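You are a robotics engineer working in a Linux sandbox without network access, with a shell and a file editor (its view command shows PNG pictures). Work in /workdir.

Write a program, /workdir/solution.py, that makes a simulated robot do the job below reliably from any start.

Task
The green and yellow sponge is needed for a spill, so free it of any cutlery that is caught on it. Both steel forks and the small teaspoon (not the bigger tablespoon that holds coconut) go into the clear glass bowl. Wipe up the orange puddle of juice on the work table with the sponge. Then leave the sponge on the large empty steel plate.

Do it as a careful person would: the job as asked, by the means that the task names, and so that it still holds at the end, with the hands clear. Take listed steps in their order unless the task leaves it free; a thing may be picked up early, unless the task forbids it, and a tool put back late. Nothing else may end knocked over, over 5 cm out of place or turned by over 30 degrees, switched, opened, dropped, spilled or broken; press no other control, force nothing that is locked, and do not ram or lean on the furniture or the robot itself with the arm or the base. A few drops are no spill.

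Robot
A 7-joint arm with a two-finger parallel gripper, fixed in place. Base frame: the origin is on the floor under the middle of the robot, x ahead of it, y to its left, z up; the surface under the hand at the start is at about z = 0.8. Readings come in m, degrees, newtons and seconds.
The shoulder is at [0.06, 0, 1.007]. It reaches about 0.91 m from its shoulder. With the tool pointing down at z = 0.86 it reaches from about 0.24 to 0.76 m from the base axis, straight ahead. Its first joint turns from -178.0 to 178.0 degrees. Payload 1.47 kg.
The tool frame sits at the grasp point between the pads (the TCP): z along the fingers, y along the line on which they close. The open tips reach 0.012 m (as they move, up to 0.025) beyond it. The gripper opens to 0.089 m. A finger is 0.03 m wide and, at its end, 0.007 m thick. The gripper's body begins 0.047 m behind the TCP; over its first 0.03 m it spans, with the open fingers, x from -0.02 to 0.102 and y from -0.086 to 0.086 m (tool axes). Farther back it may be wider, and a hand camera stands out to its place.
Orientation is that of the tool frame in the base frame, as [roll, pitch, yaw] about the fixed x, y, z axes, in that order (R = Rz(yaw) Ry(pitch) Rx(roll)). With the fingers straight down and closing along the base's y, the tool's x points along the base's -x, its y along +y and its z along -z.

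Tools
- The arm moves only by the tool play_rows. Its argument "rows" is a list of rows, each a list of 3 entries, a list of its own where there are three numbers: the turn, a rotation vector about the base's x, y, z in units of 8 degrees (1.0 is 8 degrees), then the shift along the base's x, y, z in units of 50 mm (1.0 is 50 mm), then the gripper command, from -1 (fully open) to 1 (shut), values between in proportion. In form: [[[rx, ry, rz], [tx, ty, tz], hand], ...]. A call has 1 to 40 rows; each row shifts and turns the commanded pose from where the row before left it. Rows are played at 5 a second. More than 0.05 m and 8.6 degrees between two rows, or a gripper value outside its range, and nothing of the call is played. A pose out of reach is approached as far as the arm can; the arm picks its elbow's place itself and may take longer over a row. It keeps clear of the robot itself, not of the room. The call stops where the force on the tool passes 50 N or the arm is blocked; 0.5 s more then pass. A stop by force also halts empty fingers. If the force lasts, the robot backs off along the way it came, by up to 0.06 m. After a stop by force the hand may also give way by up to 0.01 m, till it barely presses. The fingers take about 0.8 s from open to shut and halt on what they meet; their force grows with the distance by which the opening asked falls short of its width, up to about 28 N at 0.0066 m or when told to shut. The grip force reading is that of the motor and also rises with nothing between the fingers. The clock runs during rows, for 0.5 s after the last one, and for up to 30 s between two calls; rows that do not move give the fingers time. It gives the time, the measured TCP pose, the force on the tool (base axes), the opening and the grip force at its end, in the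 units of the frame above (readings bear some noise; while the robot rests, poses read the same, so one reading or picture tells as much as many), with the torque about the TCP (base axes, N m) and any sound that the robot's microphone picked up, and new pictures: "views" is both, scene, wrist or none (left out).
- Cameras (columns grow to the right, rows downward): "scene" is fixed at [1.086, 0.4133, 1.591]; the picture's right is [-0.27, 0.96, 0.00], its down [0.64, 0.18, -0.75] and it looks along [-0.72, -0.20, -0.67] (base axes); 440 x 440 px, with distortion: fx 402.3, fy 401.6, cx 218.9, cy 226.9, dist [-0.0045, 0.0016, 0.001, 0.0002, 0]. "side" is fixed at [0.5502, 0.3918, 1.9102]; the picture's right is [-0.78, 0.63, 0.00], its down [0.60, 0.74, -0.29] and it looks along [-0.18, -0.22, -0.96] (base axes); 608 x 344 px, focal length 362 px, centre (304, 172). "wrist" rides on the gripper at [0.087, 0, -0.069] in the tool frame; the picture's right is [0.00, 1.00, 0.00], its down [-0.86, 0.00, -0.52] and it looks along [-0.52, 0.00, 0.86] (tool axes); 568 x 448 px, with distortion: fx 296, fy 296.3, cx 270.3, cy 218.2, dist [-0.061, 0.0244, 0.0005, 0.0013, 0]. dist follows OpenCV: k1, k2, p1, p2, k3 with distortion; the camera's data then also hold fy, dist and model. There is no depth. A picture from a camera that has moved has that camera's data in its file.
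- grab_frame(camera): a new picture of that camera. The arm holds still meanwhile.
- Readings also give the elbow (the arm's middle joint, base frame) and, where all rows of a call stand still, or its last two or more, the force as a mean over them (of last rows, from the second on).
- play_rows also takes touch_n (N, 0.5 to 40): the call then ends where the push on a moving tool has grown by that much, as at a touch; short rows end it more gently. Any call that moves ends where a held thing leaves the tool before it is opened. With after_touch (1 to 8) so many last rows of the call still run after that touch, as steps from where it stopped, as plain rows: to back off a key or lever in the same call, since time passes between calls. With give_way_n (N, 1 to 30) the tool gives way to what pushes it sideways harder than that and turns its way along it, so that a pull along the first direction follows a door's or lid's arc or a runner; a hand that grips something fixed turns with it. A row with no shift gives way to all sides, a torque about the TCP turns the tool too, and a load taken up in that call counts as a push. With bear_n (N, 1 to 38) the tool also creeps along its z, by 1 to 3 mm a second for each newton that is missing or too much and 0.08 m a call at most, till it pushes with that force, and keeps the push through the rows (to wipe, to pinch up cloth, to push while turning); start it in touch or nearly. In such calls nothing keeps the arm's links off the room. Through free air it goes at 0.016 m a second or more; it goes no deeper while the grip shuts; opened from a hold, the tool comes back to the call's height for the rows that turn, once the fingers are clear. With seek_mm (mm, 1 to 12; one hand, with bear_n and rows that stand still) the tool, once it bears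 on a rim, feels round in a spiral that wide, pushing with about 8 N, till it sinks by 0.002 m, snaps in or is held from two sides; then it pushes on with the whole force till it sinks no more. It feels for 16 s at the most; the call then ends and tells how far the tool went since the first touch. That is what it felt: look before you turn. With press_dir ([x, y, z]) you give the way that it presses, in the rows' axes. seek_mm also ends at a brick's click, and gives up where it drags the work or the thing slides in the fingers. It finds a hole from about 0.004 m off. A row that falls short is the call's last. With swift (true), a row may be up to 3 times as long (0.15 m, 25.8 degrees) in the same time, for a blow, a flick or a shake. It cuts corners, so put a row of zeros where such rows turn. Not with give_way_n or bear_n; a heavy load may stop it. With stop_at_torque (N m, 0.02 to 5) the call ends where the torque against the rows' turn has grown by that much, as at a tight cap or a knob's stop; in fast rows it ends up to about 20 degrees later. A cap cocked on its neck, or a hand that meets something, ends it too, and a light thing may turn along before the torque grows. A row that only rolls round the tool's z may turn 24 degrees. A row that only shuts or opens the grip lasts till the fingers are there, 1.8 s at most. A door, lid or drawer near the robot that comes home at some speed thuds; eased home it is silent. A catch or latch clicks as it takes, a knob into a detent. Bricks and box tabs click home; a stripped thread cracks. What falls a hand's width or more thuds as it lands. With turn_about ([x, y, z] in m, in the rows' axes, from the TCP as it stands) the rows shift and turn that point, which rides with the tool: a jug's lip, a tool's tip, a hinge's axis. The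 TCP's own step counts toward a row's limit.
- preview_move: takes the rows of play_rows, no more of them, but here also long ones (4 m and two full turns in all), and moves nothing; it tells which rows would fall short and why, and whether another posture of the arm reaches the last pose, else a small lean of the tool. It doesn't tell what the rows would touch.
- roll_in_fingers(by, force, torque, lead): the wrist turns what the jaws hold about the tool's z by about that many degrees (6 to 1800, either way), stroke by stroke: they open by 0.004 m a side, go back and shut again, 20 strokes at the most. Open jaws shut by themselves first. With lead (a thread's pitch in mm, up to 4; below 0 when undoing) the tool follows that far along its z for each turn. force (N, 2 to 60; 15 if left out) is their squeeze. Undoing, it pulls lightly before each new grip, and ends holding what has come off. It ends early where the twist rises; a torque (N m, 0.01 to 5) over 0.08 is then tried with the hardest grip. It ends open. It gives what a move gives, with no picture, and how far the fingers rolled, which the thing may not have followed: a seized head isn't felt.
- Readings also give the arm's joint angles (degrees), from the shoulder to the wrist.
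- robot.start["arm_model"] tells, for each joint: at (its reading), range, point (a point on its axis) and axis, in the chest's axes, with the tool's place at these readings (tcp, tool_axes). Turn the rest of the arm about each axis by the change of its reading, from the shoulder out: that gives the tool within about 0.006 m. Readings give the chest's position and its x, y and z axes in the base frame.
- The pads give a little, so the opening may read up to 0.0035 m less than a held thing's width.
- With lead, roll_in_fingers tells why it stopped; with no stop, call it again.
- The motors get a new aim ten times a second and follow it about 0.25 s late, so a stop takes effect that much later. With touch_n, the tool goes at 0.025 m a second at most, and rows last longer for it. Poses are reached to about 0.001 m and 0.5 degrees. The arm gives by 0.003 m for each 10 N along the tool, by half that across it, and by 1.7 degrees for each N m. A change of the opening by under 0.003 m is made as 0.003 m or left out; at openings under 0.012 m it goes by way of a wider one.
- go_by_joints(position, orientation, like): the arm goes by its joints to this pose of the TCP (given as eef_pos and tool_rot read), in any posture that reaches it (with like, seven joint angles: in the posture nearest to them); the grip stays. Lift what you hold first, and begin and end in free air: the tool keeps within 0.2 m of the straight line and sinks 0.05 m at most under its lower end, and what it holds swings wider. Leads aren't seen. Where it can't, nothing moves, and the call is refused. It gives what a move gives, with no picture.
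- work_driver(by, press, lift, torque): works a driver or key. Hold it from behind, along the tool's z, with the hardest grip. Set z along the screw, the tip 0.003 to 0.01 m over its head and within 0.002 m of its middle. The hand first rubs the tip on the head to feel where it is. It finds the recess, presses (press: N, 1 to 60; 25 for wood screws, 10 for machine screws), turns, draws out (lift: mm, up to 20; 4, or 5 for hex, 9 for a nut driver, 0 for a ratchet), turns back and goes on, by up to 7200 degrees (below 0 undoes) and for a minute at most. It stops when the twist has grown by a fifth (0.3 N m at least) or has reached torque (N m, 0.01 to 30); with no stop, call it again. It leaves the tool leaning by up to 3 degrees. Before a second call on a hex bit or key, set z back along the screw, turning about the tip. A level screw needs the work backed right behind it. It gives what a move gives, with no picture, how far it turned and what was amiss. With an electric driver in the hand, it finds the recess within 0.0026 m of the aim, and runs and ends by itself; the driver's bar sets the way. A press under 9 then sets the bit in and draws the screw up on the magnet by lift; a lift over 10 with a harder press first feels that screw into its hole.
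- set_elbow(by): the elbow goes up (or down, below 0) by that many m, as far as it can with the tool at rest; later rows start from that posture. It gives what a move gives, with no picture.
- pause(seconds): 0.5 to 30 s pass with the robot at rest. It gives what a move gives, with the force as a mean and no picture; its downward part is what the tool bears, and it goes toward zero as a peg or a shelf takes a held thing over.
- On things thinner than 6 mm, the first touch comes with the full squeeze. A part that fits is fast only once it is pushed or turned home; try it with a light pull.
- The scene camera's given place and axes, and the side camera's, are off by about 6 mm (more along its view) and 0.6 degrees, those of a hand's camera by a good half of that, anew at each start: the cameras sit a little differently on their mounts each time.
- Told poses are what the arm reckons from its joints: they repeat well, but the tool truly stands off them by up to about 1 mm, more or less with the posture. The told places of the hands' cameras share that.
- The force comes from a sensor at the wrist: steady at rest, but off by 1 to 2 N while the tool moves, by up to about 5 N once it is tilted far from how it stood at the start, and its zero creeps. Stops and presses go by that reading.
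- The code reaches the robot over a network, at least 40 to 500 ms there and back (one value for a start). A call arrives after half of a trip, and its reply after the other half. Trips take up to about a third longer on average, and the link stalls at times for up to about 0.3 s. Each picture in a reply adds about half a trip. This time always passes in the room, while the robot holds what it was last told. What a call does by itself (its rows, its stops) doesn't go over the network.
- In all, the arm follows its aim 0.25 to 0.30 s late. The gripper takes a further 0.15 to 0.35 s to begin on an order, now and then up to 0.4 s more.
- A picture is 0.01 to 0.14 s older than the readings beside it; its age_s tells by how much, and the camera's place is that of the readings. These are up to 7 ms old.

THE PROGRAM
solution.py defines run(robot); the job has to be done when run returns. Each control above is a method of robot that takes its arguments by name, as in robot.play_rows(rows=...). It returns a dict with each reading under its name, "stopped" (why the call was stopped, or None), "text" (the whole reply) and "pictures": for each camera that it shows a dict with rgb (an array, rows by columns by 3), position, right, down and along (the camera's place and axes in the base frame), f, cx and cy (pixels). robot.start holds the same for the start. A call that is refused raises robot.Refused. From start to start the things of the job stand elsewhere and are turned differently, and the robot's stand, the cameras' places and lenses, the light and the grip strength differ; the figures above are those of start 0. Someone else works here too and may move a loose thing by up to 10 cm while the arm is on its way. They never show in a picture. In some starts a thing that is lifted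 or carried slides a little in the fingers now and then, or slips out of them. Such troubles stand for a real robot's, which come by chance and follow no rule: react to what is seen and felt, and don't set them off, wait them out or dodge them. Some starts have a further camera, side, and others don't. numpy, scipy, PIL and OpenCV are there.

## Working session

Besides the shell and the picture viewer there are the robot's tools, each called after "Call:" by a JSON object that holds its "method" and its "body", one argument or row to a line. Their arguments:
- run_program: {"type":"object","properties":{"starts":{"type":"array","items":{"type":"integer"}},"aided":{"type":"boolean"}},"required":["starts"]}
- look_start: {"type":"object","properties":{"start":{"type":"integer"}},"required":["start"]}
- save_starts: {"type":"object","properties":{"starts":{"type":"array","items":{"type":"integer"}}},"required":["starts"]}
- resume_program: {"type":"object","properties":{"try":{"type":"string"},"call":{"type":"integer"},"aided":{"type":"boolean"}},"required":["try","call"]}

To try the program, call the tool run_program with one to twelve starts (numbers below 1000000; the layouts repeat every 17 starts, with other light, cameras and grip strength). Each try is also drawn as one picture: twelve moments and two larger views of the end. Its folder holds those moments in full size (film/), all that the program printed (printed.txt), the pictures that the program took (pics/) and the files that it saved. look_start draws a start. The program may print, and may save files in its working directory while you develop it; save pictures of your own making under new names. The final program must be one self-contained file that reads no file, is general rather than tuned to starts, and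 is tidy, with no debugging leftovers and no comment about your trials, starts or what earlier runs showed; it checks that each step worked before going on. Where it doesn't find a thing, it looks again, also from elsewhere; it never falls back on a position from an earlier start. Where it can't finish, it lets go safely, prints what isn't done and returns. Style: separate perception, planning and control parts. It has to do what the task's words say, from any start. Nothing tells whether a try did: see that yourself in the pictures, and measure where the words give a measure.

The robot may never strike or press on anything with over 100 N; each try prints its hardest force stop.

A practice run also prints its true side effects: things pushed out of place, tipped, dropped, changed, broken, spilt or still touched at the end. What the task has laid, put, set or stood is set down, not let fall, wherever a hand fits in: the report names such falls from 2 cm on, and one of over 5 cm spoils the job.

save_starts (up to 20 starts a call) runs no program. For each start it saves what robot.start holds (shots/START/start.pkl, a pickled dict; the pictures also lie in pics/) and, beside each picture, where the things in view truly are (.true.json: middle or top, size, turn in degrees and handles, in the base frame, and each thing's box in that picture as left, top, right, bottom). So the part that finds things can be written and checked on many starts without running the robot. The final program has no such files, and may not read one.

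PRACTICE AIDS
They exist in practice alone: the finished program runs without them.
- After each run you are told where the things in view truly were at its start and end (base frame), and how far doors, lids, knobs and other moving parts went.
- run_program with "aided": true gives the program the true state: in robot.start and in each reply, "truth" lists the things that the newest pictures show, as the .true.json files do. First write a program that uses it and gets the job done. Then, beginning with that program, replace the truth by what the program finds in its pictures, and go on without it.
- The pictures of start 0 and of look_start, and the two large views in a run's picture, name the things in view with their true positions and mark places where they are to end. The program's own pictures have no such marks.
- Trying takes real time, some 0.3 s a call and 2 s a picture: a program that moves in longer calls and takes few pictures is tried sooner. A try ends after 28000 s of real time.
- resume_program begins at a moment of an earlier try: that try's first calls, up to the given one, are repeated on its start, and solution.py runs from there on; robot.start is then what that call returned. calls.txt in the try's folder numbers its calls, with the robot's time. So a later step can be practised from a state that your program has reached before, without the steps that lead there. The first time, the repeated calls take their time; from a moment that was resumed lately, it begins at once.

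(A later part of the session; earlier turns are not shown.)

```bash
cd /workdir && cat src/a1_head.py src/a2_models.py src/f_plan.py
```

```text
"""Clear the cutlery into the glass bowl, wipe up the juice, put the sponge on the steel plate.

Parts: models of the hand and the things, perception (pictures to places), planning (places to
hand poses), control (hand poses to robot calls) and the job that ties them together.
Lengths are in metres, angles in degrees, places in the base frame.
"""
import contextlib
import itertools
from dataclasses import dataclass, replace

import cv2
import numpy as np
from scipy import ndimage, optimize
from scipy.spatial.transform import Rotation

# ======================================================================================
# Models: geometry and the hand
# ======================================================================================

UP = np.array([0.0, 0.0, 1.0])
SHOULDER = np.array([0.06, 0.0, 1.007])
TABLE_Z = 0.8
FULLY_OPEN = 0.089
TOOL_DOWN = np.diag([1.0, -1.0, -1.0])
CAMERA_ON_TOOL = np.array([0.087, 0.0, -0.069])
CAMERA_DOWN_PITCH = 31.0


def unit(angle):
    """Level unit vector with this bearing."""
    return np.array([np.cos(np.radians(angle)), np.sin(np.radians(angle)), 0.0])


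def level_axes(yaw):
    """Rows: along the bearing, to the left of it, up."""
    return np.array([unit(yaw), unit(yaw + 90), UP])


def wrap(angle, period=360.0):
    return (angle + period / 2) % period - period / 2


def bearing(vector):
    return float(np.degrees(np.arctan2(vector[1], vector[0])))


def apart(a, b):
    """Level distance between points."""
    return np.linalg.norm(np.asarray(a)[..., :2] - np.asarray(b)[..., :2], axis=-1)


def at_height(point, z):
    return np.array([point[0], point[1], z])


def azimuth(point):
    return bearing(np.asarray(point)[:2] - SHOULDER[:2])


def from_shoulder(angle, radius, z):
    return at_height(SHOULDER + radius * unit(angle), z)


def lattice(*values):
    return np.array(list(itertools.product(*values)))


@dataclass(frozen=True, eq=False)
class Pose:
    """The hand: fingers down, camera side toward heading and raised by pitch, leaned by roll."""
    place: np.ndarray
    heading: float
    pitch: float = 0.0
    roll: float = 0.0

    @classmethod
    def from_axes(cls, place, axes):
        heading, roll, dip = Rotation.from_matrix(axes @ TOOL_DOWN).as_euler("ZXY", degrees=True)
        return cls(np.array(place, float), heading, -dip, roll)

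    @property
    def axes(self):
        turn = Rotation.from_euler("ZXY", [self.heading, self.roll, -self.pitch], degrees=True)
        return turn.as_matrix() @ TOOL_DOWN

    def shifted(self, by):
        return replace(self, place=self.place + by)

    def backed(self, distance):
        return self.shifted(-distance * self.axes[:, 2])

    def at_height(self, z):
        return replace(self, place=at_height(self.place, z))

    def bringing(self, tool_point, target):
        """The same attitude, placed so that this point of the tool is at the target."""
        return replace(self, place=target - self.axes @ tool_point)

    def to_base(self, points):
        return self.place + points @ self.axes.T

    def to_tool(self, points):
        return (points - self.place) @ self.axes


def tip_reach(width):
    """How far the finger tips stand beyond the TCP at this opening."""
    return float(np.interp(width, [0.025, 0.04, 0.06, FULLY_OPEN], [0.0252, 0.0243, 0.0213, 0.0125]))


def finger_tiers(width, side):
    """Cross sections of one finger with its links from the tip back, in the tool frame."""
    tiers = [(0.0, 0.008), (0.016, 0.008), (0.018, 0.013), (0.039, 0.013),
             (0.05, 0.022), (0.06, 0.031), (0.068, 0.048)]
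    return [lattice(np.linspace(-0.015, 0.015, 5), side * (width / 2 + np.array([0, thick / 2, thick])),
                    [tip_reach(width) - back]) for back, thick in tiers]


def hand_points(width):
    """Points all over the fingers, the gripper's body and the camera, in the tool frame."""
    body = lattice(np.linspace(-0.03, 0.03, 7), np.linspace(-0.052, 0.052, 11), [-0.042, -0.07, -0.1])
    camera = lattice(np.linspace(0.04, 0.102, 7), [-0.014, 0.0, 0.014], [-0.047, -0.08])
    return np.vstack([*finger_tiers(width, -1), *finger_tiers(width, 1), body, camera])


# ======================================================================================
# Models: the things
# ======================================================================================

@dataclass(frozen=True, eq=False)
class Outline:
    """Edge marks of a thing; each row: along, across, height, bearing of the edge's normal, weight."""
    marks: np.ndarray
    doubt: float = 0.0      # how much better than usual it must fit to be believed
    slope: float = 0.0

    @property
    def points(self):
        return self.marks[self.marks[:, 4] > 0, :3]

    def sloped(self, angle):
        """With the head lowered by this angle."""
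        marks, pivot = self.marks.copy(), 0.008 * UP
        marks[:, :3] = Rotation.from_euler("y", angle, degrees=True).apply(marks[:, :3] - pivot) + pivot
        return replace(self, marks=marks, slope=self.slope + angle)

    def propped(self, angle):
        """Sloped by this angle, with only the lower end on the ground."""
        sloped = self.sloped(angle)
        sloped.marks[:, 2] += self.points[:, 2].min() - sloped.points[:, 2].min()
        return sloped


def cutlery_outline(profile, tines, roll):
    """Outline of a piece at rest, rolled about its length; profile rows: along, half width, height in mm."""
    turn = Rotation.from_euler("x", roll, degrees=True)
    cos, sin, _ = unit(roll)
    rims = [turn.apply(profile * (1, side, 1) - (0, 0, 6)) + (0, 1.7 * side * np.sign(cos) * abs(sin), 0)
            for side in (-1, 1)]
    marks = [(*(rims[0][0] + rims[1][0]) / 2, 0.0, 2.0)]
    for rim in rims:
        run = np.concatenate([[0], np.cumsum(np.linalg.norm(np.diff(rim[:, :2], axis=0), axis=1))])
        for distance in np.arange(8, run[-1] - 2, 8):
            before, mark, after = np.transpose([np.interp(distance + np.array([-2, 0, 2]), run, x) for x in rim.T])
            marks.append((*mark, 90 + bearing(after - before), 1.0))
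        marks += [(rim[0, 0] - beyond, *rim[1, 1:], 90.0, -1.0) for beyond in (9, 16)]
    if abs(cos) > 0.9:
        marks += [(*turn.apply((along, across, height - 6)), 90.0, 0.6)
                  for along, height in tines for across in (-8.9, -4.7, -2.1, 2.1, 4.7, 8.9)]
    marks, body = np.array(marks), np.vstack(rims)
    lowest, tilt = max(((body[:, 2] + tilt * body[:, 0]).min(), tilt) for tilt in np.linspace(-0.2, 0.2, 81))
    marks[:, 2] += tilt * marks[:, 0] - lowest + 1.5
    return Outline(marks / (1000, 1000, 1000, 1, 1), doubt=0.13 if roll else 0.0)


def ring_outline(*rings):
    """Outline from circles given as (radius, height)."""
    return Outline(np.array([(*(radius * unit(angle)[:2]), height, angle, 1.0)
                             for radius, height in rings for angle in range(0, 360, 10)]))


class Kind:
    """A kind of cutlery: its outlines, how well they must fit, and how it comes to rest in the bowl."""

    def __init__(self, name, profile, least_fit, tines=(), rolls=(180,), rest_height=0.0, rest_slope=0.0):
        self.name, self.least_fit = name, least_fit
        self.rest_height, self.rest_slope = rest_height, rest_slope
        self.length = np.ptp(profile[:, 0]) / 1000
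        self.face_up, *self.tumbled = (cutlery_outline(profile, tines, roll) for roll in (0, *rolls))


@dataclass(frozen=True, eq=False)
class Piece:
    """A piece of cutlery as seen: place is under its middle, yaw points to its head."""
    kind: Kind
    outline: Outline
    place: np.ndarray
    yaw: float
    score: float

    @property
    def points(self):
        return self.place + self.outline.points @ level_axes(self.yaw)

    @property
    def is_raised(self):
        return self.spot(0.0)[2] > TABLE_Z + 0.019

    def spot(self, along):
        """The middle of its cross section this far toward the head."""
        near = np.abs(self.outline.points[:, 0] - along) < 0.009
        return self.place + np.array([along, *self.outline.points[near, 1:].mean(0)]) @ level_axes(self.yaw)

    def bed(self, along):
        """The height of what it lies on; for a propped piece, of what it might lie on this far toward the head."""
        return max(self.place[2], self.spot(along)[2] - 0.014)

    @property
    def evidence(self):
        """The fit, with a long outline counting for more than a short one."""
        return (self.score - self.outline.doubt) * np.sqrt(self.kind.length)

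    def coincides(self, other):
        along, across, _ = level_axes(self.yaw) @ (other.place - self.place)
        return abs(wrap(self.yaw - other.yaw, 180)) < 15 and abs(across) < 0.012 + 0.1 * abs(along) < 0.026


@dataclass(frozen=True, eq=False)
class Sponge:
    """The sponge as seen: place is the middle of its top, bare the share of the top that shows."""
    place: np.ndarray
    yaw: float
    bare: float

    @property
    def points(self):
        half = SPONGE_SIZE[:2] / 2
        box = lattice(np.linspace(-1, 1, 7) * half[0], np.linspace(-1, 1, 5) * half[1], [0.0, -SPONGE_SIZE[2]])
        return self.place + box @ level_axes(self.yaw)

    def covers(self, points, margin=0.0):
        offsets = np.abs((points - self.place) @ level_axes(self.yaw).T)
        return (offsets[..., :2] < SPONGE_SIZE[:2] / 2 + margin).all(-1)


SPOON_PROFILE = np.array([(-70, 0, 2), (-67, 4.2, 2), (-50, 4.2, 2), (-25, 3.3, 6), (0, 2.4, 10), (25, 2, 11),
                          (31, 9, 10), (39, 13.5, 9), (48, 14.5, 9), (57, 12.5, 9), (65, 7.5, 9), (70, 0, 9)])
FORK_PROFILE = np.array([(-97.5, 0, 2), (-95, 5.4, 2), (-75, 5.4, 2), (-45, 4.9, 5), (-25, 3.8, 8), (-5, 2.9, 10),
                         (10, 2.6, 11), (16, 3.2, 11), (28, 7.7, 9), (36, 11, 7), (46, 12.3, 3.5), (58, 12, 1),
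                         (70, 12, 3), (85, 11.5, 10), (97.5, 11, 20)])
FORK = Kind("fork", FORK_PROFILE, 0.27, tines=[(56, 1), (70, 3), (85, 10)], rolls=(180, 97, -97, 50, -50),
            rest_height=0.052, rest_slope=33.0)
TEASPOON = Kind("teaspoon", SPOON_PROFILE, 0.5, rest_height=0.026, rest_slope=25.0)
TABLESPOON = Kind("tablespoon", SPOON_PROFILE * 1.36, 0.33)


@dataclass(frozen=True, eq=False)
class Dish:
    """A round dish: its outline, and its upper face as rows of (radius, height)."""
    name: str
    outline: Outline
    face: np.ndarray

    @property
    def radius(self):
        return self.face[-1, 0]

    @property
    def height(self):
        return self.face[-1, 1]

    def points(self, place):
        square = lattice(*[np.linspace(-self.radius, self.radius, 21)] * 2, [0.0])
        return place + square[np.linalg.norm(square, axis=1) <= self.radius]


BOWL = Dish("bowl", ring_outline((0.096, 0.085), (0.0935, 0.089), (0.0435, 0.003), (0.037, 0.003)),
            np.array([(0.04, 0.004), (0.052, 0.012), (0.063, 0.022), (0.075, 0.041), (0.084, 0.061),
                      (0.093, 0.089), (0.099, 0.089)]))
PLATE = Dish("plate", ring_outline((0.104, 0.019)), np.array([(0.09, 0.003), (0.1, 0.019), (0.105, 0.019)]))
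SPONGE_SIZE = np.array([0.09, 0.06, 0.032])
SPONGE_TOP = TABLE_Z + SPONGE_SIZE[2]


# ======================================================================================
# Planning
# ======================================================================================

CRUISE_Z = 1.02
LOOK_OPENING = 0.026
PINCH_OPENING = 0.017
RELEASE_OPENING = 0.022
SPONGE_SQUEEZE = 0.045


def cheapest_first(ranked):
    """The options of a list of (cost, option), in order."""
    return [option for _, option in sorted(ranked, key=lambda entry: entry[0])]


def in_reach(pose):
    """A rough test by the place of the wrist."""
    outward = unit(azimuth(pose.place))
    wrist = pose.backed(0.247).place - 0.076 * outward - SHOULDER
    return np.linalg.norm(wrist) < 0.633 and wrist @ outward > 0.1


def within_reach(pose):
    """The nearest pose further in or further out that the arm reaches."""
    outward = unit(azimuth(pose.place))
    options = (pose.shifted(shift * outward) for shift in sorted(np.arange(-30, 31) / 100, key=abs))
    return next((option for option in options if in_reach(option)), pose)


def aloft(pose):
    """The pose backed along the fingers until it is above all things."""
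    return within_reach(pose.backed(max(CRUISE_Z - pose.place[2], 0) / -pose.axes[2, 2]))


def at_ease(pose):
    """A high pose in the middle of the arm's range, on the same side."""
    return Pose(from_shoulder(azimuth(pose.place), 0.45, CRUISE_Z + 0.1), azimuth(pose.place))


def between(start, goal, step, turn):
    """Poses from start to goal, both included, on a sweep about the shoulder."""
    ends = np.array([[azimuth(pose.place), apart(pose.place, SHOULDER), pose.place[2], pose.heading, pose.pitch,
                      pose.roll] for pose in (start, goal)])
    change = ends[1] - ends[0]
    length = np.linalg.norm([np.radians(change[0]) * ends[:, 1].max(), *change[1:3]])
    count = int(max(1, np.ceil(length / step), np.ceil(np.linalg.norm(change[3:]) / turn)))
    return [Pose(from_shoulder(*values[:3]), *values[3:]) for values in np.linspace(*ends, count + 1)]


def route(start, goal):
    """Stops on the way between two high poses: the arm swings and turns at the smaller radius."""
    radii = [apart(pose.place, SHOULDER) for pose in (start, goal)]
    goal = replace(goal, heading=azimuth(goal.place) + wrap(goal.heading - azimuth(goal.place)))
    if apart(start.place, goal.place) < 0.12 and abs(start.heading - goal.heading) < 45:
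        return [goal]
    radius = np.clip(min(radii), 0.36, 0.58)
    return [replace(pose, place=from_shoulder(azimuth(pose.place), radius, max(pose.place[2], CRUISE_Z)))
            for pose in (start, goal)] + [goal]


def pivoted(body):
    """These points of the tool frame, also swung as far to both sides as a load may pivot between the pads."""
    pads = np.array([0.0, 0.0, 0.015])
    return np.vstack([Rotation.from_euler("y", angle, degrees=True).apply(body - pads) + pads
                      for angle in (-35, -18, 0, 18, 35)])


def skimming(path, body, terrain, dish, place):
    """A path set just high enough to clear what is seen, low things that are not, and the dish if it is moved."""
    points, swept = (np.array([pose.to_base(shape) for pose in path]) for shape in (body, pivoted(body)))
    floor = TABLE_Z + np.maximum(dish.height * (apart(points, place) < dish.radius + 0.1), 0.045)
    rises = np.maximum(terrain.intrusion(swept, 0.018) + 0.018, (floor - points[..., 2]).max(1) + 0.025)
    heights = np.array([pose.place[2] for pose in path]) + rises
    steps = np.abs(np.subtract.outer(*[np.arange(len(path))] * 2))
    return [pose.at_height(z) for pose, z in zip(path, (heights - 0.018 * steps).max(1))]


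def hazard(path, terrain):
    """A cost for what may come of a slip on this path: a long fall, or one near the table's edge."""
    places = np.array([pose.place for pose in path])
    brink = np.maximum(1 - terrain.grid.value_at(terrain.inland, places) / 0.2, 0)
    return (20 * (places[:, 2] - TABLE_Z) ** 2 + 2 * brink ** 2).sum()


def plan_carry(start, goal, body, terrain, dish, place):
    """A low way well inside the table's edge to above a pose in a dish, where the hand tilts; [] if there is none."""
    level = replace(goal, pitch=start.pitch, roll=start.roll)
    sweep, ranked = between(start, level, 0.018, 7.0), []
    for bulge in np.arange(-8, 5) * 0.05 * apart(start.place, goal.place):
        bends = bulge * np.sin(np.linspace(0, np.pi, len(sweep)))
        path = [pose.shifted(bend * unit(azimuth(pose.place))) for pose, bend in zip(sweep, bends)]
        path = skimming(path + between(level, goal, 0.018, 7.0)[1:], body, terrain, dish, place)
        if all(in_reach(pose) for pose in path):
            ranked.append((hazard(path, terrain), path))
    return next(iter(cheapest_first(ranked)), [])


def survey_stations(middle, number):
    """Looks straight down over the table; each further survey looks from other places."""
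    offsets = np.array([-60, -45, -28, -12, 4, 20, 36, 50]) + (0, 8, -8)[number % 3]
    radii = [(0.38, 0.56), (0.62, 0.33), (0.46, 0.65)][number % 3]
    return [Pose(from_shoulder(middle + offset, radii[k % 2], 1.17), middle + offset, CAMERA_DOWN_PITCH)
            for k, offset in enumerate(offsets)]


def overhead(place, turns=(0, 60, -60, 90, -90), height=0.34):
    """A look straight down at a place, which the fingers do not hide."""
    options = [Pose(place, heading, CAMERA_DOWN_PITCH).bringing(
        CAMERA_ON_TOOL, at_height(place - 0.06 * unit(heading), TABLE_Z + height))
        for heading in azimuth(place) + np.array(turns)]
    return next((option for option in options if in_reach(option)), within_reach(options[0]))


def flanks(piece):
    """Looks straight down on both sides of a piece, which show how close its tall neighbours stand."""
    ahead = piece.place + 0.05 * unit(azimuth(piece.place))
    return [overhead(ahead + across * unit(piece.yaw + 90), turns=[0]) for across in (-0.06, 0.06)]


def past_the_sponge(place):
    """A look down at a place over the front edge of the held sponge."""
    heading = azimuth(place) + 60
    return within_reach(Pose(at_height(place - 0.045 * unit(heading), CRUISE_Z), heading))


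def crowding(terrain, pose, hand, floor):
    """A cost for the hand coming close to, or into, anything above the floor on its way in to a pose."""
    points = np.vstack([pose.backed(distance).to_base(hand) for distance in (0.0, 0.03, 0.06)])
    points[:, 2] = np.maximum(points[:, 2], floor + 0.005)
    costs = {0.012: 1.5, 0.003: 4.0, -0.006: 4.0, -0.015: 4.0}
    return sum(cost for margin, cost in costs.items() if terrain.intrusion(points, margin) > 0)


@dataclass(frozen=True)
class Pinch:
    """A way to take a piece: how far toward its head, and how the hand is turned and leaned to it."""
    along: float
    turn: float
    pitch: float
    roll: float

    @property
    def side(self):
        """1 if the camera is on the side of the handle, -1 if on that of the head."""
        return 1 if self.turn else -1

    def pose(self, piece):
        """The pose where the finger tips, about to shut, just touch what the piece lies on."""
        tips = np.vstack([finger_tiers(PINCH_OPENING, side)[0] for side in (-1, 1)])
        pose = Pose(piece.spot(self.along), piece.yaw + self.turn, self.pitch, self.roll)
        return pose.backed((pose.to_base(tips)[:, 2].min() - piece.bed(self.along)) / pose.axes[2, 2])

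    def awkwardness(self, piece):
        """Upright is best, and at the neck, where the piece balances; if it is propped, toward its raised end."""
        slope = piece.outline.slope
        shallow = abs(self.roll) * (piece.spot(self.along - 0.015)[2] < piece.place[2] + 0.008)
        return (abs(self.along + 0.003 + 0.0015 * slope) / 0.01 + (self.turn == 0) * (2.5 + slope / 7)
                + abs(self.pitch) / 8 + (self.pitch < 0) + abs(self.roll) / 5 + shallow / 3)


PLAIN_PINCH = Pinch(-0.003, 180, 0, 0)


def is_hemmed_in(piece, terrain):
    return crowding(terrain, PLAIN_PINCH.pose(piece), hand_points(LOOK_OPENING), piece.bed(0.0)) > 2


def plan_pinches(piece, terrain, failed):
    """Ways to take a piece, the best first; after failed ones, room counts for more."""
    hand, ranked = hand_points(LOOK_OPENING), []
    offsets = [along for along in (-0.003, -0.016, -0.03, -0.045) if along > -0.25 * piece.kind.length]
    for way in itertools.product(offsets, (180, 0), (0, 12, -12, 22, -22, 32), (0, 9, -9, 17, -17)):
        pinch = Pinch(*way)
        pose = pinch.pose(piece)
        if in_reach(pose) and in_reach(pose.backed(0.11)):
            room = (1 + len(failed)) * crowding(terrain, pose, hand, piece.bed(pinch.along))
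            ranked.append((pinch.awkwardness(piece) + room + 3 * failed.count(pinch), pinch))
    return cheapest_first(ranked)


def plan_shove(piece, sponge):
    """The ends of a stroke with shut fingers that moves the sponge off a piece on the table, if it is too close."""
    fingers = PLAIN_PINCH.pose(piece).to_base(np.vstack([finger_tiers(LOOK_OPENING, side)[2] for side in (-1, 1)]))
    if sponge is None or piece.is_raised or not sponge.covers(fingers, 0.002).any():
        return None
    away = unit(piece.yaw + 90) * np.sign(unit(piece.yaw + 90) @ (sponge.place - piece.place))
    side = sponge.place + ((sponge.points - sponge.place) @ away).min() * away
    heading = azimuth(side) + wrap(piece.yaw - azimuth(side), 180)
    start = Pose(at_height(side - 0.014 * away, TABLE_Z + 0.018 + tip_reach(0.0)), heading)
    return start, start.shifted(0.036 * away)


def plan_rakes(piece, terrain):
    """The ends of strokes with shut fingers that swing one end of a hemmed-in piece into the open, the best first."""
    hand, tips = hand_points(0.0), np.vstack([finger_tiers(0.0, side)[0] for side in (-1, 1)])
    bulk = (terrain.heights - TABLE_Z) * (apart(terrain.points, piece.place) < 0.1)
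    out = unit(piece.yaw + (90 if (bulk * ((terrain.points - piece.place) @ unit(piece.yaw + 90))).sum() < 0 else -90))
    ends, ranked = [(0.012 - piece.kind.length / 2, 0.009), (piece.kind.length / 2 - 0.02, 0.017)], []
    for (along, gap), *attitude in itertools.product(ends, range(0, 360, 20), (0, -12, -24, 20, 40), (0, 15, -15)):
        pose = Pose(at_height(piece.spot(along), TABLE_Z), *attitude)
        offsets = pose.to_base(tips) - pose.place
        start = pose.shifted(-((offsets @ out).max() + gap) * out - offsets[:, 2].min() * UP)
        stroke = [start.shifted(length * out) for length in (0.0, 0.035, 0.07)]
        if all(in_reach(stop) for stop in (start.backed(0.1), *stroke)):
            room = sum(crowding(terrain, stop, hand, TABLE_Z) for stop in stroke)
            lean = (abs(pose.pitch) + abs(pose.roll)) / 30
            ranked.append((room + lean + (along > 0), (start.backed(-0.004), stroke[-1])))
    return cheapest_first(ranked)


def plan_into_bowl(piece, pinch, held, taken_at, bowl, terrain, shunned):
    """Poses that lay a held piece deep in the bowl, if possible not at a shunned heading; the best first."""
    hand, middle, ranked = hand_points(RELEASE_OPENING), (held.min(0) + held.max(0)) / 2, []
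    pitch = pinch.pitch + piece.kind.rest_slope - pinch.side * piece.outline.slope
    for turn, less in itertools.product(range(-180, 180, 20), (0, 8, 16)):
        heading = azimuth(bowl) + turn
        pose = Pose(bowl, heading, pitch - less).bringing(middle, bowl)
        shifts = lattice(np.arange(0, 0.05, 0.004), np.arange(-2, 3) * 0.012, [0.0]) @ level_axes(heading)
        rises = np.maximum(terrain.intrusion(shifts[:, None] + pose.to_base(held)),
                           terrain.intrusion(shifts[:, None] + pose.to_base(hand), 0.006))
        pose = pose.shifted(shifts[rises.argmin()] + rises.min() * UP)
        if in_reach(pose) and in_reach(pose.shifted(0.13 * UP)):
            tried = sum(abs(wrap(heading - other)) < 35 for other in shunned)
            twist = abs(turn) / 30000 + max(abs(heading - taken_at.heading) - 200, 0) / 5000
            ranked.append((rises.min() + twist + max(pose.pitch - 40, 0) / 1500 + 0.03 * tried, pose))
    return cheapest_first(ranked)


def laid_piece(piece, pose, held, pinch):
    """The held piece as it lies when let go at this pose."""
    slope = pinch.side * (pose.pitch - pinch.pitch)
    laid = replace(piece, outline=piece.outline.sloped(slope), yaw=pose.heading - pinch.turn)
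    return replace(laid, place=laid.place + pose.to_base(held).mean(0) - laid.points.mean(0))


def sponge_grip(sponge, turn, along=0.0):
    return Pose(at_height(sponge.place + along * unit(sponge.yaw), SPONGE_TOP + 0.002), sponge.yaw + turn)


def plan_sponge_grips(sponge, terrain):
    """Ways (turn, along) to take the sponge across its width, the best first."""
    def cost(way):
        pose = sponge_grip(sponge, *way)
        return (crowding(terrain, pose, hand_points(FULLY_OPEN), TABLE_Z + 0.01) + 200 * abs(way[1])
                + abs(wrap(pose.heading - azimuth(pose.place))) / 180)

    return sorted(itertools.product((0, 180), (0.0, -0.015, 0.015)), key=cost)


def plan_wipe(wet, held, terrain):
    """Corners of a path to and fro over the wet points that keeps the held sponge off other things."""
    body, options = np.vstack([held, hand_points(SPONGE_SQUEEZE)]), []
    for turn in range(-90, 91, 15):
        heading = azimuth(wet.mean(0)) + turn
        axes = level_axes(heading)
        local = wet @ axes.T
        middle, half = (local.max(0) + local.min(0)) / 2, (local.max(0) - local.min(0)) / 2
        length, width = max(half[0] + 0.01, 0.035), max(half[1] - 0.01, 0.01)
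        corners, swept = [], np.zeros(len(wet), bool)
        for number, across in enumerate(np.linspace(-width, width, int(np.ceil(width / 0.0125)) + 1)):
            lane = middle + lattice(np.linspace(-length, length, 15) * (-1) ** number, [across], [0.0])
            poses = [Pose(at_height(spot, SPONGE_TOP + 0.006), heading) for spot in lane @ axes]
            free = [k for k, pose in enumerate(poses) if terrain.intrusion(pose.to_base(body), 0.012) < 0]
            if len(free) > 3 and free[-1] - free[0] == len(free) - 1:
                corners += [poses[free[0]], poses[free[-1]]]
                swept |= (np.abs(local[:, None, :2] - lane[free, :2]) < (0.015, 0.015)).all(2).any(1)
        if corners and all(in_reach(pose) for pose in corners):
            options.append((swept.mean() - 0.004 * len(corners) - half[1], corners))
    return max(options, key=lambda option: option[0])[1] if options else []


def plan_onto_plate(held, plate, terrain):
    """Poses that set the held sponge on the plate, the best first."""
    hand, ranked = hand_points(0.08), []
    bottom = np.array([*held[:, :2].mean(0), held[:, 2].max()])
    for inset, pitch, turn in itertools.product((0.0, 0.015, 0.03), (0, 10, 20), (0, 45, -45, 90, -90)):
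        spot = plate - inset * unit(azimuth(plate)) + PLATE.face[0, 1] * UP
        pose = Pose(plate, azimuth(plate) + turn, pitch).bringing(bottom, spot)
        if in_reach(pose) and in_reach(pose.backed(0.06)):
            room = crowding(terrain, pose, hand, TABLE_Z + 0.02)
            ranked.append((100 * inset + pitch / 2 + abs(turn) / 180 + room, pose))
    return cheapest_first(ranked)
```

```bash
cd /workdir && cat src/g_control.py
```

```text
# ======================================================================================
# Control
# ======================================================================================

class Setback(Exception):
    """A step did not work; it may after a new look."""


class FellShort(Setback):
    """The arm did not get to a pose in its present posture."""


class Arm:
    """Moves the hand, and knows its pose and what it holds."""

    def __init__(self, robot):
        self.robot, self.reading = robot, robot.start
        self.finger_command = float(np.clip(1 - 2 * self.reading["width"] / FULLY_OPEN, -1, 1))
        self.mounting = None
        self.held = None

    @property
    def pose(self):
        """The hand's pose; its heading counts whole turns as the last joint does."""
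        axes = Rotation.from_euler("xyz", self.reading["tool_rot"], degrees=True).as_matrix()
        pose = Pose.from_axes(self.reading["eef_pos"], axes)
        by_joint = azimuth(pose.place) - self.reading["joint angles"][6]
        return replace(pose, heading=by_joint + wrap(pose.heading - by_joint))

    @property
    def tips_z(self):
        tips = [finger_tiers(self.reading["width"], side)[0] for side in (-1, 1)]
        return self.pose.to_base(np.vstack(tips))[:, 2].min()

    @property
    def body(self):
        """Points all over the hand and what it holds, in the tool frame."""
        return np.vstack([hand_points(self.reading["width"]), self.held])

    @property
    def is_gripping(self):
        return self.reading["width"] > 0.0012 and self.reading["grip_force"] > 2.5

    def rows(self, path):
        return [[(Rotation.from_matrix(b.axes @ a.axes.T).as_rotvec(degrees=True) / 8).tolist(),
                 ((b.place - a.place) / 0.05).tolist(), self.finger_command] for a, b in zip(path, path[1:])]

    def path(self, goals, step):
        path = [self.pose]
        for goal in goals:
            path += between(path[-1], goal, step, 7.0)[1:]
        return path

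    def play(self, path, **options):
        """Follow a path; tell whether a touch that was asked for ended it."""
        rows = self.rows(path)
        for first in range(0, len(rows), 40):
            self.reading = self.robot.play_rows(rows=rows[first:first + 40], **options)
            stop, aim = self.reading["stopped"], path[min(first + 40, len(rows))]
            if self.held is not None and not self.is_gripping:
                raise Setback("what the hand held has slipped out")
            if stop and "touch_n" in options and "changed by" in stop:
                return True
            if stop:
                raise Setback(f"the arm was stopped: {stop}")
            if apart(self.pose.place, aim.place) > 0.012 or abs(wrap(self.pose.heading - aim.heading)) > 6:
                raise FellShort("the arm fell short of a pose")
        return False

    def move(self, goal, step=0.025, **options):
        """Go to a pose nearby, turning the short way."""
        heading = self.pose.heading + wrap(goal.heading - self.pose.heading)
        return self.play(self.path([replace(goal, heading=heading)], step), **options)

    def feel_down(self, goal, step, force):
        """Go toward a pose until the hand touches something; tell whether it did."""
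        return self.move(goal, step, touch_n=force)

    def rise(self):
        if self.pose.place[2] < CRUISE_Z - 0.01:
            self.move(within_reach(self.pose.at_height(CRUISE_Z)))

    def back_out(self):
        """Back away a little along the fingers."""
        if self.pose.place[2] < CRUISE_Z - 0.05:
            self.move(self.pose.backed(0.04), 0.012)

    def withdraw(self):
        self.back_out()
        self.rise()

    def glide(self, stops):
        """Go through these poses; tell whether the arm got to the last without its elbow swinging out."""
        with contextlib.suppress(FellShort):
            self.play(self.path(stops, 0.04 if self.held is None else 0.025))
            return abs(self.reading["joint angles"][2]) < 30
        return False

    def fly(self, stops):
        """Go through high poses; if the arm cannot, go to the last by the joints."""
        goal = stops[-1]
        if not (self.glide(stops) or self.take_posture(goal)
                or self.take_posture(at_ease(self.pose)) and self.take_posture(goal)):
            raise FellShort("the arm finds no way to a pose")

    def travel(self, goal):
        """Go high over everything to a pose, or to the nearest one above it."""
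        self.rise()
        self.fly(route(self.pose, aloft(goal)))

    def take_posture(self, goal):
        """Go to a high pose with the elbow up; tell whether the robot could."""
        orientation = Rotation.from_matrix(goal.axes).as_euler("xyz", degrees=True)
        like = [azimuth(goal.place), -30, 0, 120, 0, 60, azimuth(goal.place) - goal.heading]
        try:
            self.reading = self.robot.go_by_joints(position=goal.place.tolist(), orientation=orientation.tolist(),
                                                   like=like)
        except self.robot.Refused:
            return False
        return True

    def reaches(self, goal):
        """Ask the robot whether it can go to a low pose by the usual way."""
        stops = route(self.pose, aloft(goal))
        goal = replace(goal, heading=stops[-1].heading)
        path = [self.pose]
        for stop in (*stops, goal):
            path += between(path[-1], stop, 0.1, 25.0)[1:]
        return "fall short" not in self.robot.preview_move(rows=self.rows(path))["text"]

    def grip(self, width):
        self.finger_command = float(np.clip(1 - 2 * width / FULLY_OPEN, -1, 1))
        self.reading = self.robot.play_rows(rows=[[[0, 0, 0], [0, 0, 0], self.finger_command]] * 2)

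    def release(self, width):
        self.held = None
        self.grip(width)

    def sweep(self, start, end):
        """Bring the shut fingers down to start, or to just above what they meet, and draw them level to end."""
        self.grip(0.0)
        self.travel(start)
        self.move(start.backed(0.1))
        if self.feel_down(start.backed(0.015), 0.005, 3.0) or self.feel_down(start, 0.001, 1.5):
            self.move(self.pose.backed(0.001))
        self.move(end.at_height(self.pose.place[2]), 0.004, touch_n=6.0)

    def rub(self, corners, force):
        """Slide along these corners, bearing down with this force."""
        for corner in corners:
            self.move(corner.at_height(self.pose.place[2]), 0.008, bear_n=force)

    def look(self):
        picture = self.robot.grab_frame(camera="wrist")["pictures"]["wrist"]
        return View(picture, (self.pose, self.reading["width"], self.held), self.mounting)

    def look_from(self, pose):
        """Look from this pose, or from as near to it as the arm gets."""
        with contextlib.suppress(FellShort):
            self.travel(pose)
        return self.look()
```

```bash
cd /workdir && cat src/h_job.py
```

```text
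# ======================================================================================
# The job
# ======================================================================================

class Hopeless(Exception):
    """A step cannot be done, and trying again will not help."""


class Job:
    """The steps of the job; each looks, plans, moves and checks, and raises a Setback if the check fails."""
    SURVEYS = 5
    WIPES = 6
    ATTEMPTS = 18

    def __init__(self, robot):
        self.robot, self.arm, self.scene = robot, Arm(robot), Scene()
        self.surveys = 0
        self.focus = None           # where the last step went on, to be looked at after a setback
        self.taken_at = None        # the pose at which the held thing was taken
        self.failed_pinches = []
        self.spill = None           # the puddle before the first wipe
        self.wipes = 0

    # ---- looking ----

    def survey(self):
        """Look over the whole table, starting from where the start pictures show the sponge."""
        if self.surveys == self.SURVEYS:
            raise Hopeless("it was not found anywhere on the table")
        fixed = [View(picture) for name, picture in self.robot.start["pictures"].items() if name == "scene"]
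        hint = self.scene.sponge or find_sponge(fixed, Grid(SHOULDER + (0.3, 0, 0), (0.8, 1.4), 0.003))
        middle = azimuth(self.robot.start["eef_pos"] if hint is None else hint.place)
        stations = survey_stations(middle, self.surveys)[::-1 if azimuth(self.arm.pose.place) > middle else 1]
        self.surveys += 1
        self.arm.rise()
        if self.arm.held is None:
            self.arm.grip(0.012)
        views = [self.arm.look_from(stations[0])]
        for station in stations[1:]:
            with contextlib.suppress(FellShort):
                self.arm.fly([station])
            views.append(self.arm.look())
        grid = Grid(from_shoulder(middle, 0.48, TABLE_Z), (0.9, 1.6), 0.002, middle)
        if self.arm.mounting is None:
            self.arm.mounting = calibrate(views, grid)
        else:
            align(views, grid)
        self.scene.note_survey(views, grid)

    def find(self, getter):
        """Survey the table until the scene knows a thing."""
        while getter() is None:
            self.survey()
        return getter()

    def look_from_both_sides(self, place):
        return [self.arm.look_from(overhead(place, [turn])) for turn in (-60, 60)]

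    def look_around(self, place):
        self.scene.note_close_look(self.look_from_both_sides(place), place)

    def dish_shift(self, dish):
        """Look for a dish from where the hand is; tell how far it is from where it was, or None."""
        old = self.scene.dishes[dish]
        edges = Edges([self.arm.look()], Grid(old, (0.5, 0.5), 0.002))
        place = find_dish(edges, dish, apart(edges.grid.points(TABLE_Z), old) < 0.14)
        if place is None:
            return None
        self.scene.note_dish(dish, place)
        return place - old

    def go_over(self, dish, plan):
        """Carry what is held to above its planned pose in a dish that is seen to be there; give that pose."""
        arm, scene = self.arm, self.scene
        for _ in range(4):
            place = scene.dishes[dish]
            terrain = scene.terrain([arm.pose.place, place], scene.survey_views)
            pose = self.first_in_reach(plan(place, terrain))
            path = plan_carry(arm.pose, pose, arm.body, terrain, dish, place)
            shift = self.dish_shift(dish) if path and arm.glide(path) else None
            if shift is None:
                arm.travel(pose.at_height(CRUISE_Z))
                shift = self.dish_shift(dish)
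            if shift is None:
                self.look_around(place)
            elif np.linalg.norm(shift) < 0.015:
                return pose.shifted(shift)
        scene.dishes[dish] = None
        raise Setback(f"the {dish.name} is not where it was")

    def is_still_there(self, dish):
        shift = self.dish_shift(dish)
        return shift is not None and np.linalg.norm(shift) < 0.015

    def first_in_reach(self, options, pose_of=lambda pose: pose):
        """The first planned option that the robot itself says it can reach."""
        for option in options[:15]:
            if self.arm.reaches(pose_of(option)):
                return option
        raise Setback("no pose for it is within reach")

    # ---- cutlery ----

    def stow_cutlery(self):
        """Bring piece after piece to the bowl, seeking those whose place is not known."""
        while self.scene.missing():
            self.find(lambda: self.scene.dishes[BOWL])
            if self.scene.loose:
                self.put_in_bowl(*self.pick_up(self.scene.next_piece()))
            else:
                self.seek_cutlery()

    def seek_cutlery(self):
        """Look for lost pieces beside the sponge, then over the whole table, then in the bowl."""
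        if self.scene.sponge is not None:
            self.look_around(self.scene.sponge.place)
        if not self.scene.loose:
            self.survey()
        if not self.scene.loose:
            self.count_bowl()

    def pick_up(self, known):
        """Take a piece by its neck; give it as last seen, and the way it is held."""
        arm, self.focus = self.arm, known.place
        view = arm.look_from(overhead(known.place))
        piece = confirm(known, view)
        if piece is None:
            self.scene.refuted.append(known)
            raise Setback(f"the {known.kind.name} is not where it was")
        views = [*self.scene.survey_views, view]
        terrain = self.scene.terrain([piece.place], views, leaving_out=known)
        if is_hemmed_in(piece, terrain):
            views += [arm.look_from(pose) for pose in flanks(piece)]
            terrain = self.scene.terrain([piece.place], views, leaving_out=known)
        self.make_room(piece, terrain)
        pinch = self.first_in_reach(plan_pinches(piece, terrain, self.failed_pinches), lambda way: way.pose(piece))
        try:
            piece = self.straddle(piece, pinch)
            self.close_on(piece)
        except Setback:
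            self.failed_pinches.append(pinch)
            raise
        self.scene.loose.remove(known)
        self.taken_at, self.focus, arm.held = arm.pose, None, arm.pose.to_tool(piece.points)
        arm.back_out()
        return piece, pinch

    def make_room(self, piece, terrain):
        """Push aside a sponge that leaves no room for a finger, or rake out a piece that the fingers fail to get at."""
        stroke = plan_shove(piece, self.scene.sponge)
        if stroke is None and len(self.failed_pinches) > 1 and not piece.is_raised and is_hemmed_in(piece, terrain):
            stroke = self.first_in_reach(plan_rakes(piece, terrain), lambda ends: ends[0])
        if stroke is not None:
            self.failed_pinches = []
            self.arm.sweep(*stroke)
            raise Setback(f"room had to be made for taking the {piece.kind.name}")

    def straddle(self, piece, pinch):
        """Bring the finger tips down on both sides of a piece, just clear of what it lies on; give it as last seen."""
        arm = self.arm
        arm.grip(LOOK_OPENING)
        arm.travel(pinch.pose(piece))
        arm.move(pinch.pose(piece).backed(0.11))
        piece = self.follow(piece)
        arm.move(pinch.pose(piece).backed(0.1))
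        if arm.feel_down(pinch.pose(piece).backed(0.018), 0.005, 3.5):
            raise Setback(f"something is in the way of the {piece.kind.name}")
        if not piece.outline.slope:     # a propped piece points at the camera from here
            piece = self.follow(piece)
        pose = pinch.pose(piece)
        arm.move(pose.backed(0.015), 0.005)
        arm.grip(PINCH_OPENING)
        arm.feel_down(pose.backed(TABLE_Z - piece.bed(pinch.along) - 0.005), 0.001, 1.5)
        arm.move(arm.pose.backed(0.0015 if arm.tips_z > TABLE_Z + 0.015 else 0.0008))
        return piece

    def close_on(self, piece):
        self.arm.grip(0.0)
        if not self.arm.is_gripping:
            self.arm.grip(PINCH_OPENING)
            raise Setback(f"the fingers missed the {piece.kind.name}")

    def follow(self, piece):
        """Look again at a piece under the hand."""
        piece = refit(piece, [self.arm.look()], 0.008, 3)
        if piece.score < 0.45 * piece.kind.least_fit:
            raise Setback(f"the {piece.kind.name} has been moved")
        return piece

    def put_in_bowl(self, piece, pinch):
        """Lower the held piece until it touches deep in the bowl, and only then let go."""
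        arm = self.arm
        shunned = [other.yaw + pinch.turn for other in self.scene.stowed]

        def plan(bowl, terrain):
            return plan_into_bowl(piece, pinch, arm.held, self.taken_at, bowl, terrain, shunned)

        for slack in (0.015, 0.02, 0.025, 0.035):
            pose = self.go_over(BOWL, plan)
            arm.move(pose.at_height(min(arm.pose.place[2], pose.place[2] + 0.1)))
            if not arm.feel_down(pose.shifted(0.02 * UP), 0.005, 3.5):
                arm.feel_down(pose.shifted(-0.015 * UP), 0.002, 2.0)
            if self.is_still_there(BOWL) and arm.pose.place[2] < pose.place[2] + slack:
                break
            shunned.append(pose.heading)
        else:
            raise Setback(f"the {piece.kind.name} does not go down into the bowl")
        laid = laid_piece(piece, arm.pose, arm.held, pinch)
        self.failed_pinches, self.focus = [], self.scene.dishes[BOWL]
        arm.release(RELEASE_OPENING)
        arm.withdraw()
        self.check_bowl(laid)

    def check_bowl(self, laid):
        """See that a piece let go in the bowl has stayed there; if it is hidden, that it lies nowhere around."""
        scene, bowl = self.scene, self.scene.dishes[BOWL]
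        seen = find_in_bowl(self.look_into_bowl(), bowl, laid.kind, scene.stowed)
        if seen is None:
            views = self.look_from_both_sides(bowl)
            seen = next(filter(None, (find_in_bowl(view, bowl, laid.kind, scene.stowed) for view in views)), None)
            if seen is None:
                self.note_strays(views, bowl)
        if laid.kind in scene.missing(besides=scene.loose):
            scene.stowed.append(seen or laid)

    def note_strays(self, views, place):
        """Take note of pieces that have newly turned up around a place, if a look from above bears them out."""
        scene, known = self.scene, list(self.scene.loose)
        scene.note_close_look(views, place)
        scene.loose = [piece for piece in scene.loose if any(piece.coincides(other) for other in known)
                       or confirm(piece, self.arm.look_from(overhead(piece.place)))]

    def look_into_bowl(self, turn=0):
        return self.arm.look_from(overhead(self.scene.dishes[BOWL], (turn, 60, -60, 90, -90), height=0.42))

    def count_bowl(self):
        """Take note of lost pieces that have fallen into the bowl, which is seen from a new side after each survey."""
        scene, view = self.scene, self.look_into_bowl((-60, 0, 60)[self.surveys % 3])
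        for kind in scene.missing(besides=scene.loose):
            seen = find_in_bowl(view, scene.dishes[BOWL], kind, scene.stowed)
            scene.stowed += [] if seen is None else [seen]

    # ---- sponge ----

    def take_sponge(self):
        """Take the sponge across its width, once its top is seen to be bare."""
        arm = self.arm
        if arm.held is not None:
            return
        known = self.find(lambda: self.scene.sponge)
        self.focus = known.place
        view = arm.look_from(overhead(known.place))
        sponge = self.follow_sponge(known, view)
        if sponge.bare < 0.93:
            raise Setback("something still lies on the sponge")
        terrain = self.scene.terrain([sponge.place], [*self.scene.survey_views, view], leaving_out=known)
        way = self.first_in_reach(plan_sponge_grips(sponge, terrain), lambda way: sponge_grip(sponge, *way))
        arm.grip(FULLY_OPEN)
        arm.travel(sponge_grip(sponge, *way))
        arm.move(sponge_grip(sponge, *way).backed(0.06))
        sponge = self.follow_sponge(sponge, arm.look())
        arm.move(sponge_grip(sponge, *way).backed(0.035))
        if arm.feel_down(sponge_grip(sponge, *way), 0.005, 3.5):
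            raise Setback("something is in the way of the sponge")
        sponge = self.follow_sponge(sponge, arm.look())
        arm.grip(SPONGE_SQUEEZE)
        if not arm.is_gripping:
            raise Setback("the fingers missed the sponge")
        self.scene.sponge = None
        self.taken_at, self.focus, arm.held = arm.pose, None, arm.pose.to_tool(sponge.points)
        arm.withdraw()
        if not shows_sponge(arm.look()):
            raise Setback("what the hand holds is not the sponge")

    @staticmethod
    def follow_sponge(known, view):
        sponge = find_sponge([view], Grid(known.place, (0.3, 0.3), 0.002))
        if sponge is None or apart(sponge.place, known.place) > 0.02:
            raise Setback("the sponge has been moved")
        return replace(sponge, yaw=known.yaw + wrap(sponge.yaw - known.yaw, 180))

    def wipe_juice(self):
        """Wipe over the whole puddle, then over what is seen to be left of it."""
        spill = self.spill = self.spill or self.study_spill()
        self.take_sponge()
        wet = spill.points
        for _ in range(2):
            self.wipe(wet)
            self.wipes += 1
            wet = spill.left_in(self.arm.look_from(past_the_sponge(spill.middle)))
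            if len(wet) == 0:
                return
        if self.wipes >= self.WIPES:
            raise Hopeless("some juice does not come off")
        raise Setback("the sponge does not wipe well as it is held")

    def study_spill(self):
        """See the puddle from where it will be checked after wiping."""
        middle = self.find(lambda: self.scene.puddle).mean(0)
        views = [self.arm.look_from(past_the_sponge(middle))]
        spill = find_spill(views, middle) or find_spill(self.scene.survey_views, middle)
        if spill is None:
            self.scene.puddle = None
            raise Setback("the puddle is not where it was seen")
        return spill

    def wipe(self, wet):
        """One pass to and fro over the wet points, bearing down lightly."""
        arm = self.arm
        corners = plan_wipe(wet, arm.held, self.scene.terrain([wet.mean(0)], views=[]))
        if not corners:
            raise Hopeless("there is no room for the sponge")
        arm.travel(corners[0])
        arm.move(corners[0].shifted(0.035 * UP))
        if not arm.feel_down(corners[0].shifted(-0.012 * UP), 0.002, 3.0) or arm.pose.place[2] > SPONGE_TOP + 0.02:
            raise Setback("the sponge did not come down on the table")
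        arm.rub(corners[1:], 5.0)
        arm.withdraw()

    def park_sponge(self):
        """Set the sponge down on the plate, and see that it lies there."""
        arm, scene = self.arm, self.scene
        self.find(lambda: scene.dishes[PLATE])
        self.take_sponge()
        for _ in range(4):
            pose = self.go_over(PLATE, lambda plate, terrain: plan_onto_plate(arm.held, plate, terrain))
            arm.move(pose.shifted(0.05 * UP))
            arm.feel_down(pose.shifted(-0.015 * UP), 0.003, 2.5)
            if arm.pose.place[2] < pose.place[2] + 0.016:
                break
        else:
            raise Setback("the sponge does not go down on the plate")
        self.focus = scene.dishes[PLATE]
        arm.release(0.08)
        arm.withdraw()
        scene.note_close_look([arm.look_from(overhead(self.focus))], self.focus)
        if scene.sponge is None or apart(scene.sponge.points, scene.dishes[PLATE]).max() > PLATE.radius:
            raise Setback("the sponge is not seen on the plate")

    # ---- setbacks ----

    def let_go(self):
        """Set down what is held where it was taken, and get clear."""
        arm = self.arm
        if arm.held is not None and arm.is_gripping:
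            self.focus = self.taken_at.place
            arm.travel(self.taken_at)
            arm.move(self.taken_at.backed(0.05))
            arm.feel_down(self.taken_at.at_height(TABLE_Z + 0.02), 0.002, 3.0)
        if self.focus is None:
            self.focus = arm.pose.place
        if arm.is_gripping:
            arm.release(FULLY_OPEN if arm.reading["width"] > LOOK_OPENING else LOOK_OPENING)
        arm.held = None
        arm.withdraw()

    def recover(self):
        """Get clear, and look afresh at where the trouble was."""
        self.let_go()
        self.look_around(self.focus)
        bowl = self.scene.dishes[BOWL]
        if bowl is not None and apart(bowl, self.focus) < Scene.CLOSE_RANGE and self.scene.missing(self.scene.loose):
            self.count_bowl()
        self.focus = None

    def persist(self, step):
        """Do a step, looking again after each setback; give what went wrong if it stays undone."""
        trouble = None
        for _ in range(self.ATTEMPTS):
            try:
                if trouble is not None:
                    self.recover()
                step()
                return None
            except (Setback, self.robot.Refused) as error:
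                trouble = error
            except Hopeless as error:
                return error
        return trouble

    def attempt(self, step):
        """Persist with a step; if it stays undone, let go safely and give the reason."""
        self.surveys = 0
        trouble = self.persist(step)
        if trouble is not None:
            self.persist(self.let_go)
        return trouble


def run(robot):
    """Do the steps in their order; a lost piece that turns up later is still put into the bowl."""
    job = Job(robot)
    cutlery = job.attempt(job.stow_cutlery)
    juice = job.attempt(job.wipe_juice)
    sponge = job.attempt(job.park_sponge)
    if job.scene.loose:
        cutlery = job.attempt(job.stow_cutlery)
    for trouble, aim in ((cutlery, "put the forks and the teaspoon into the bowl"), (juice, "wipe up the juice"),
                         (sponge, "leave the sponge on the plate")):
        if trouble is not None:
            print(f"Not done: {aim} ({trouble}).")
```

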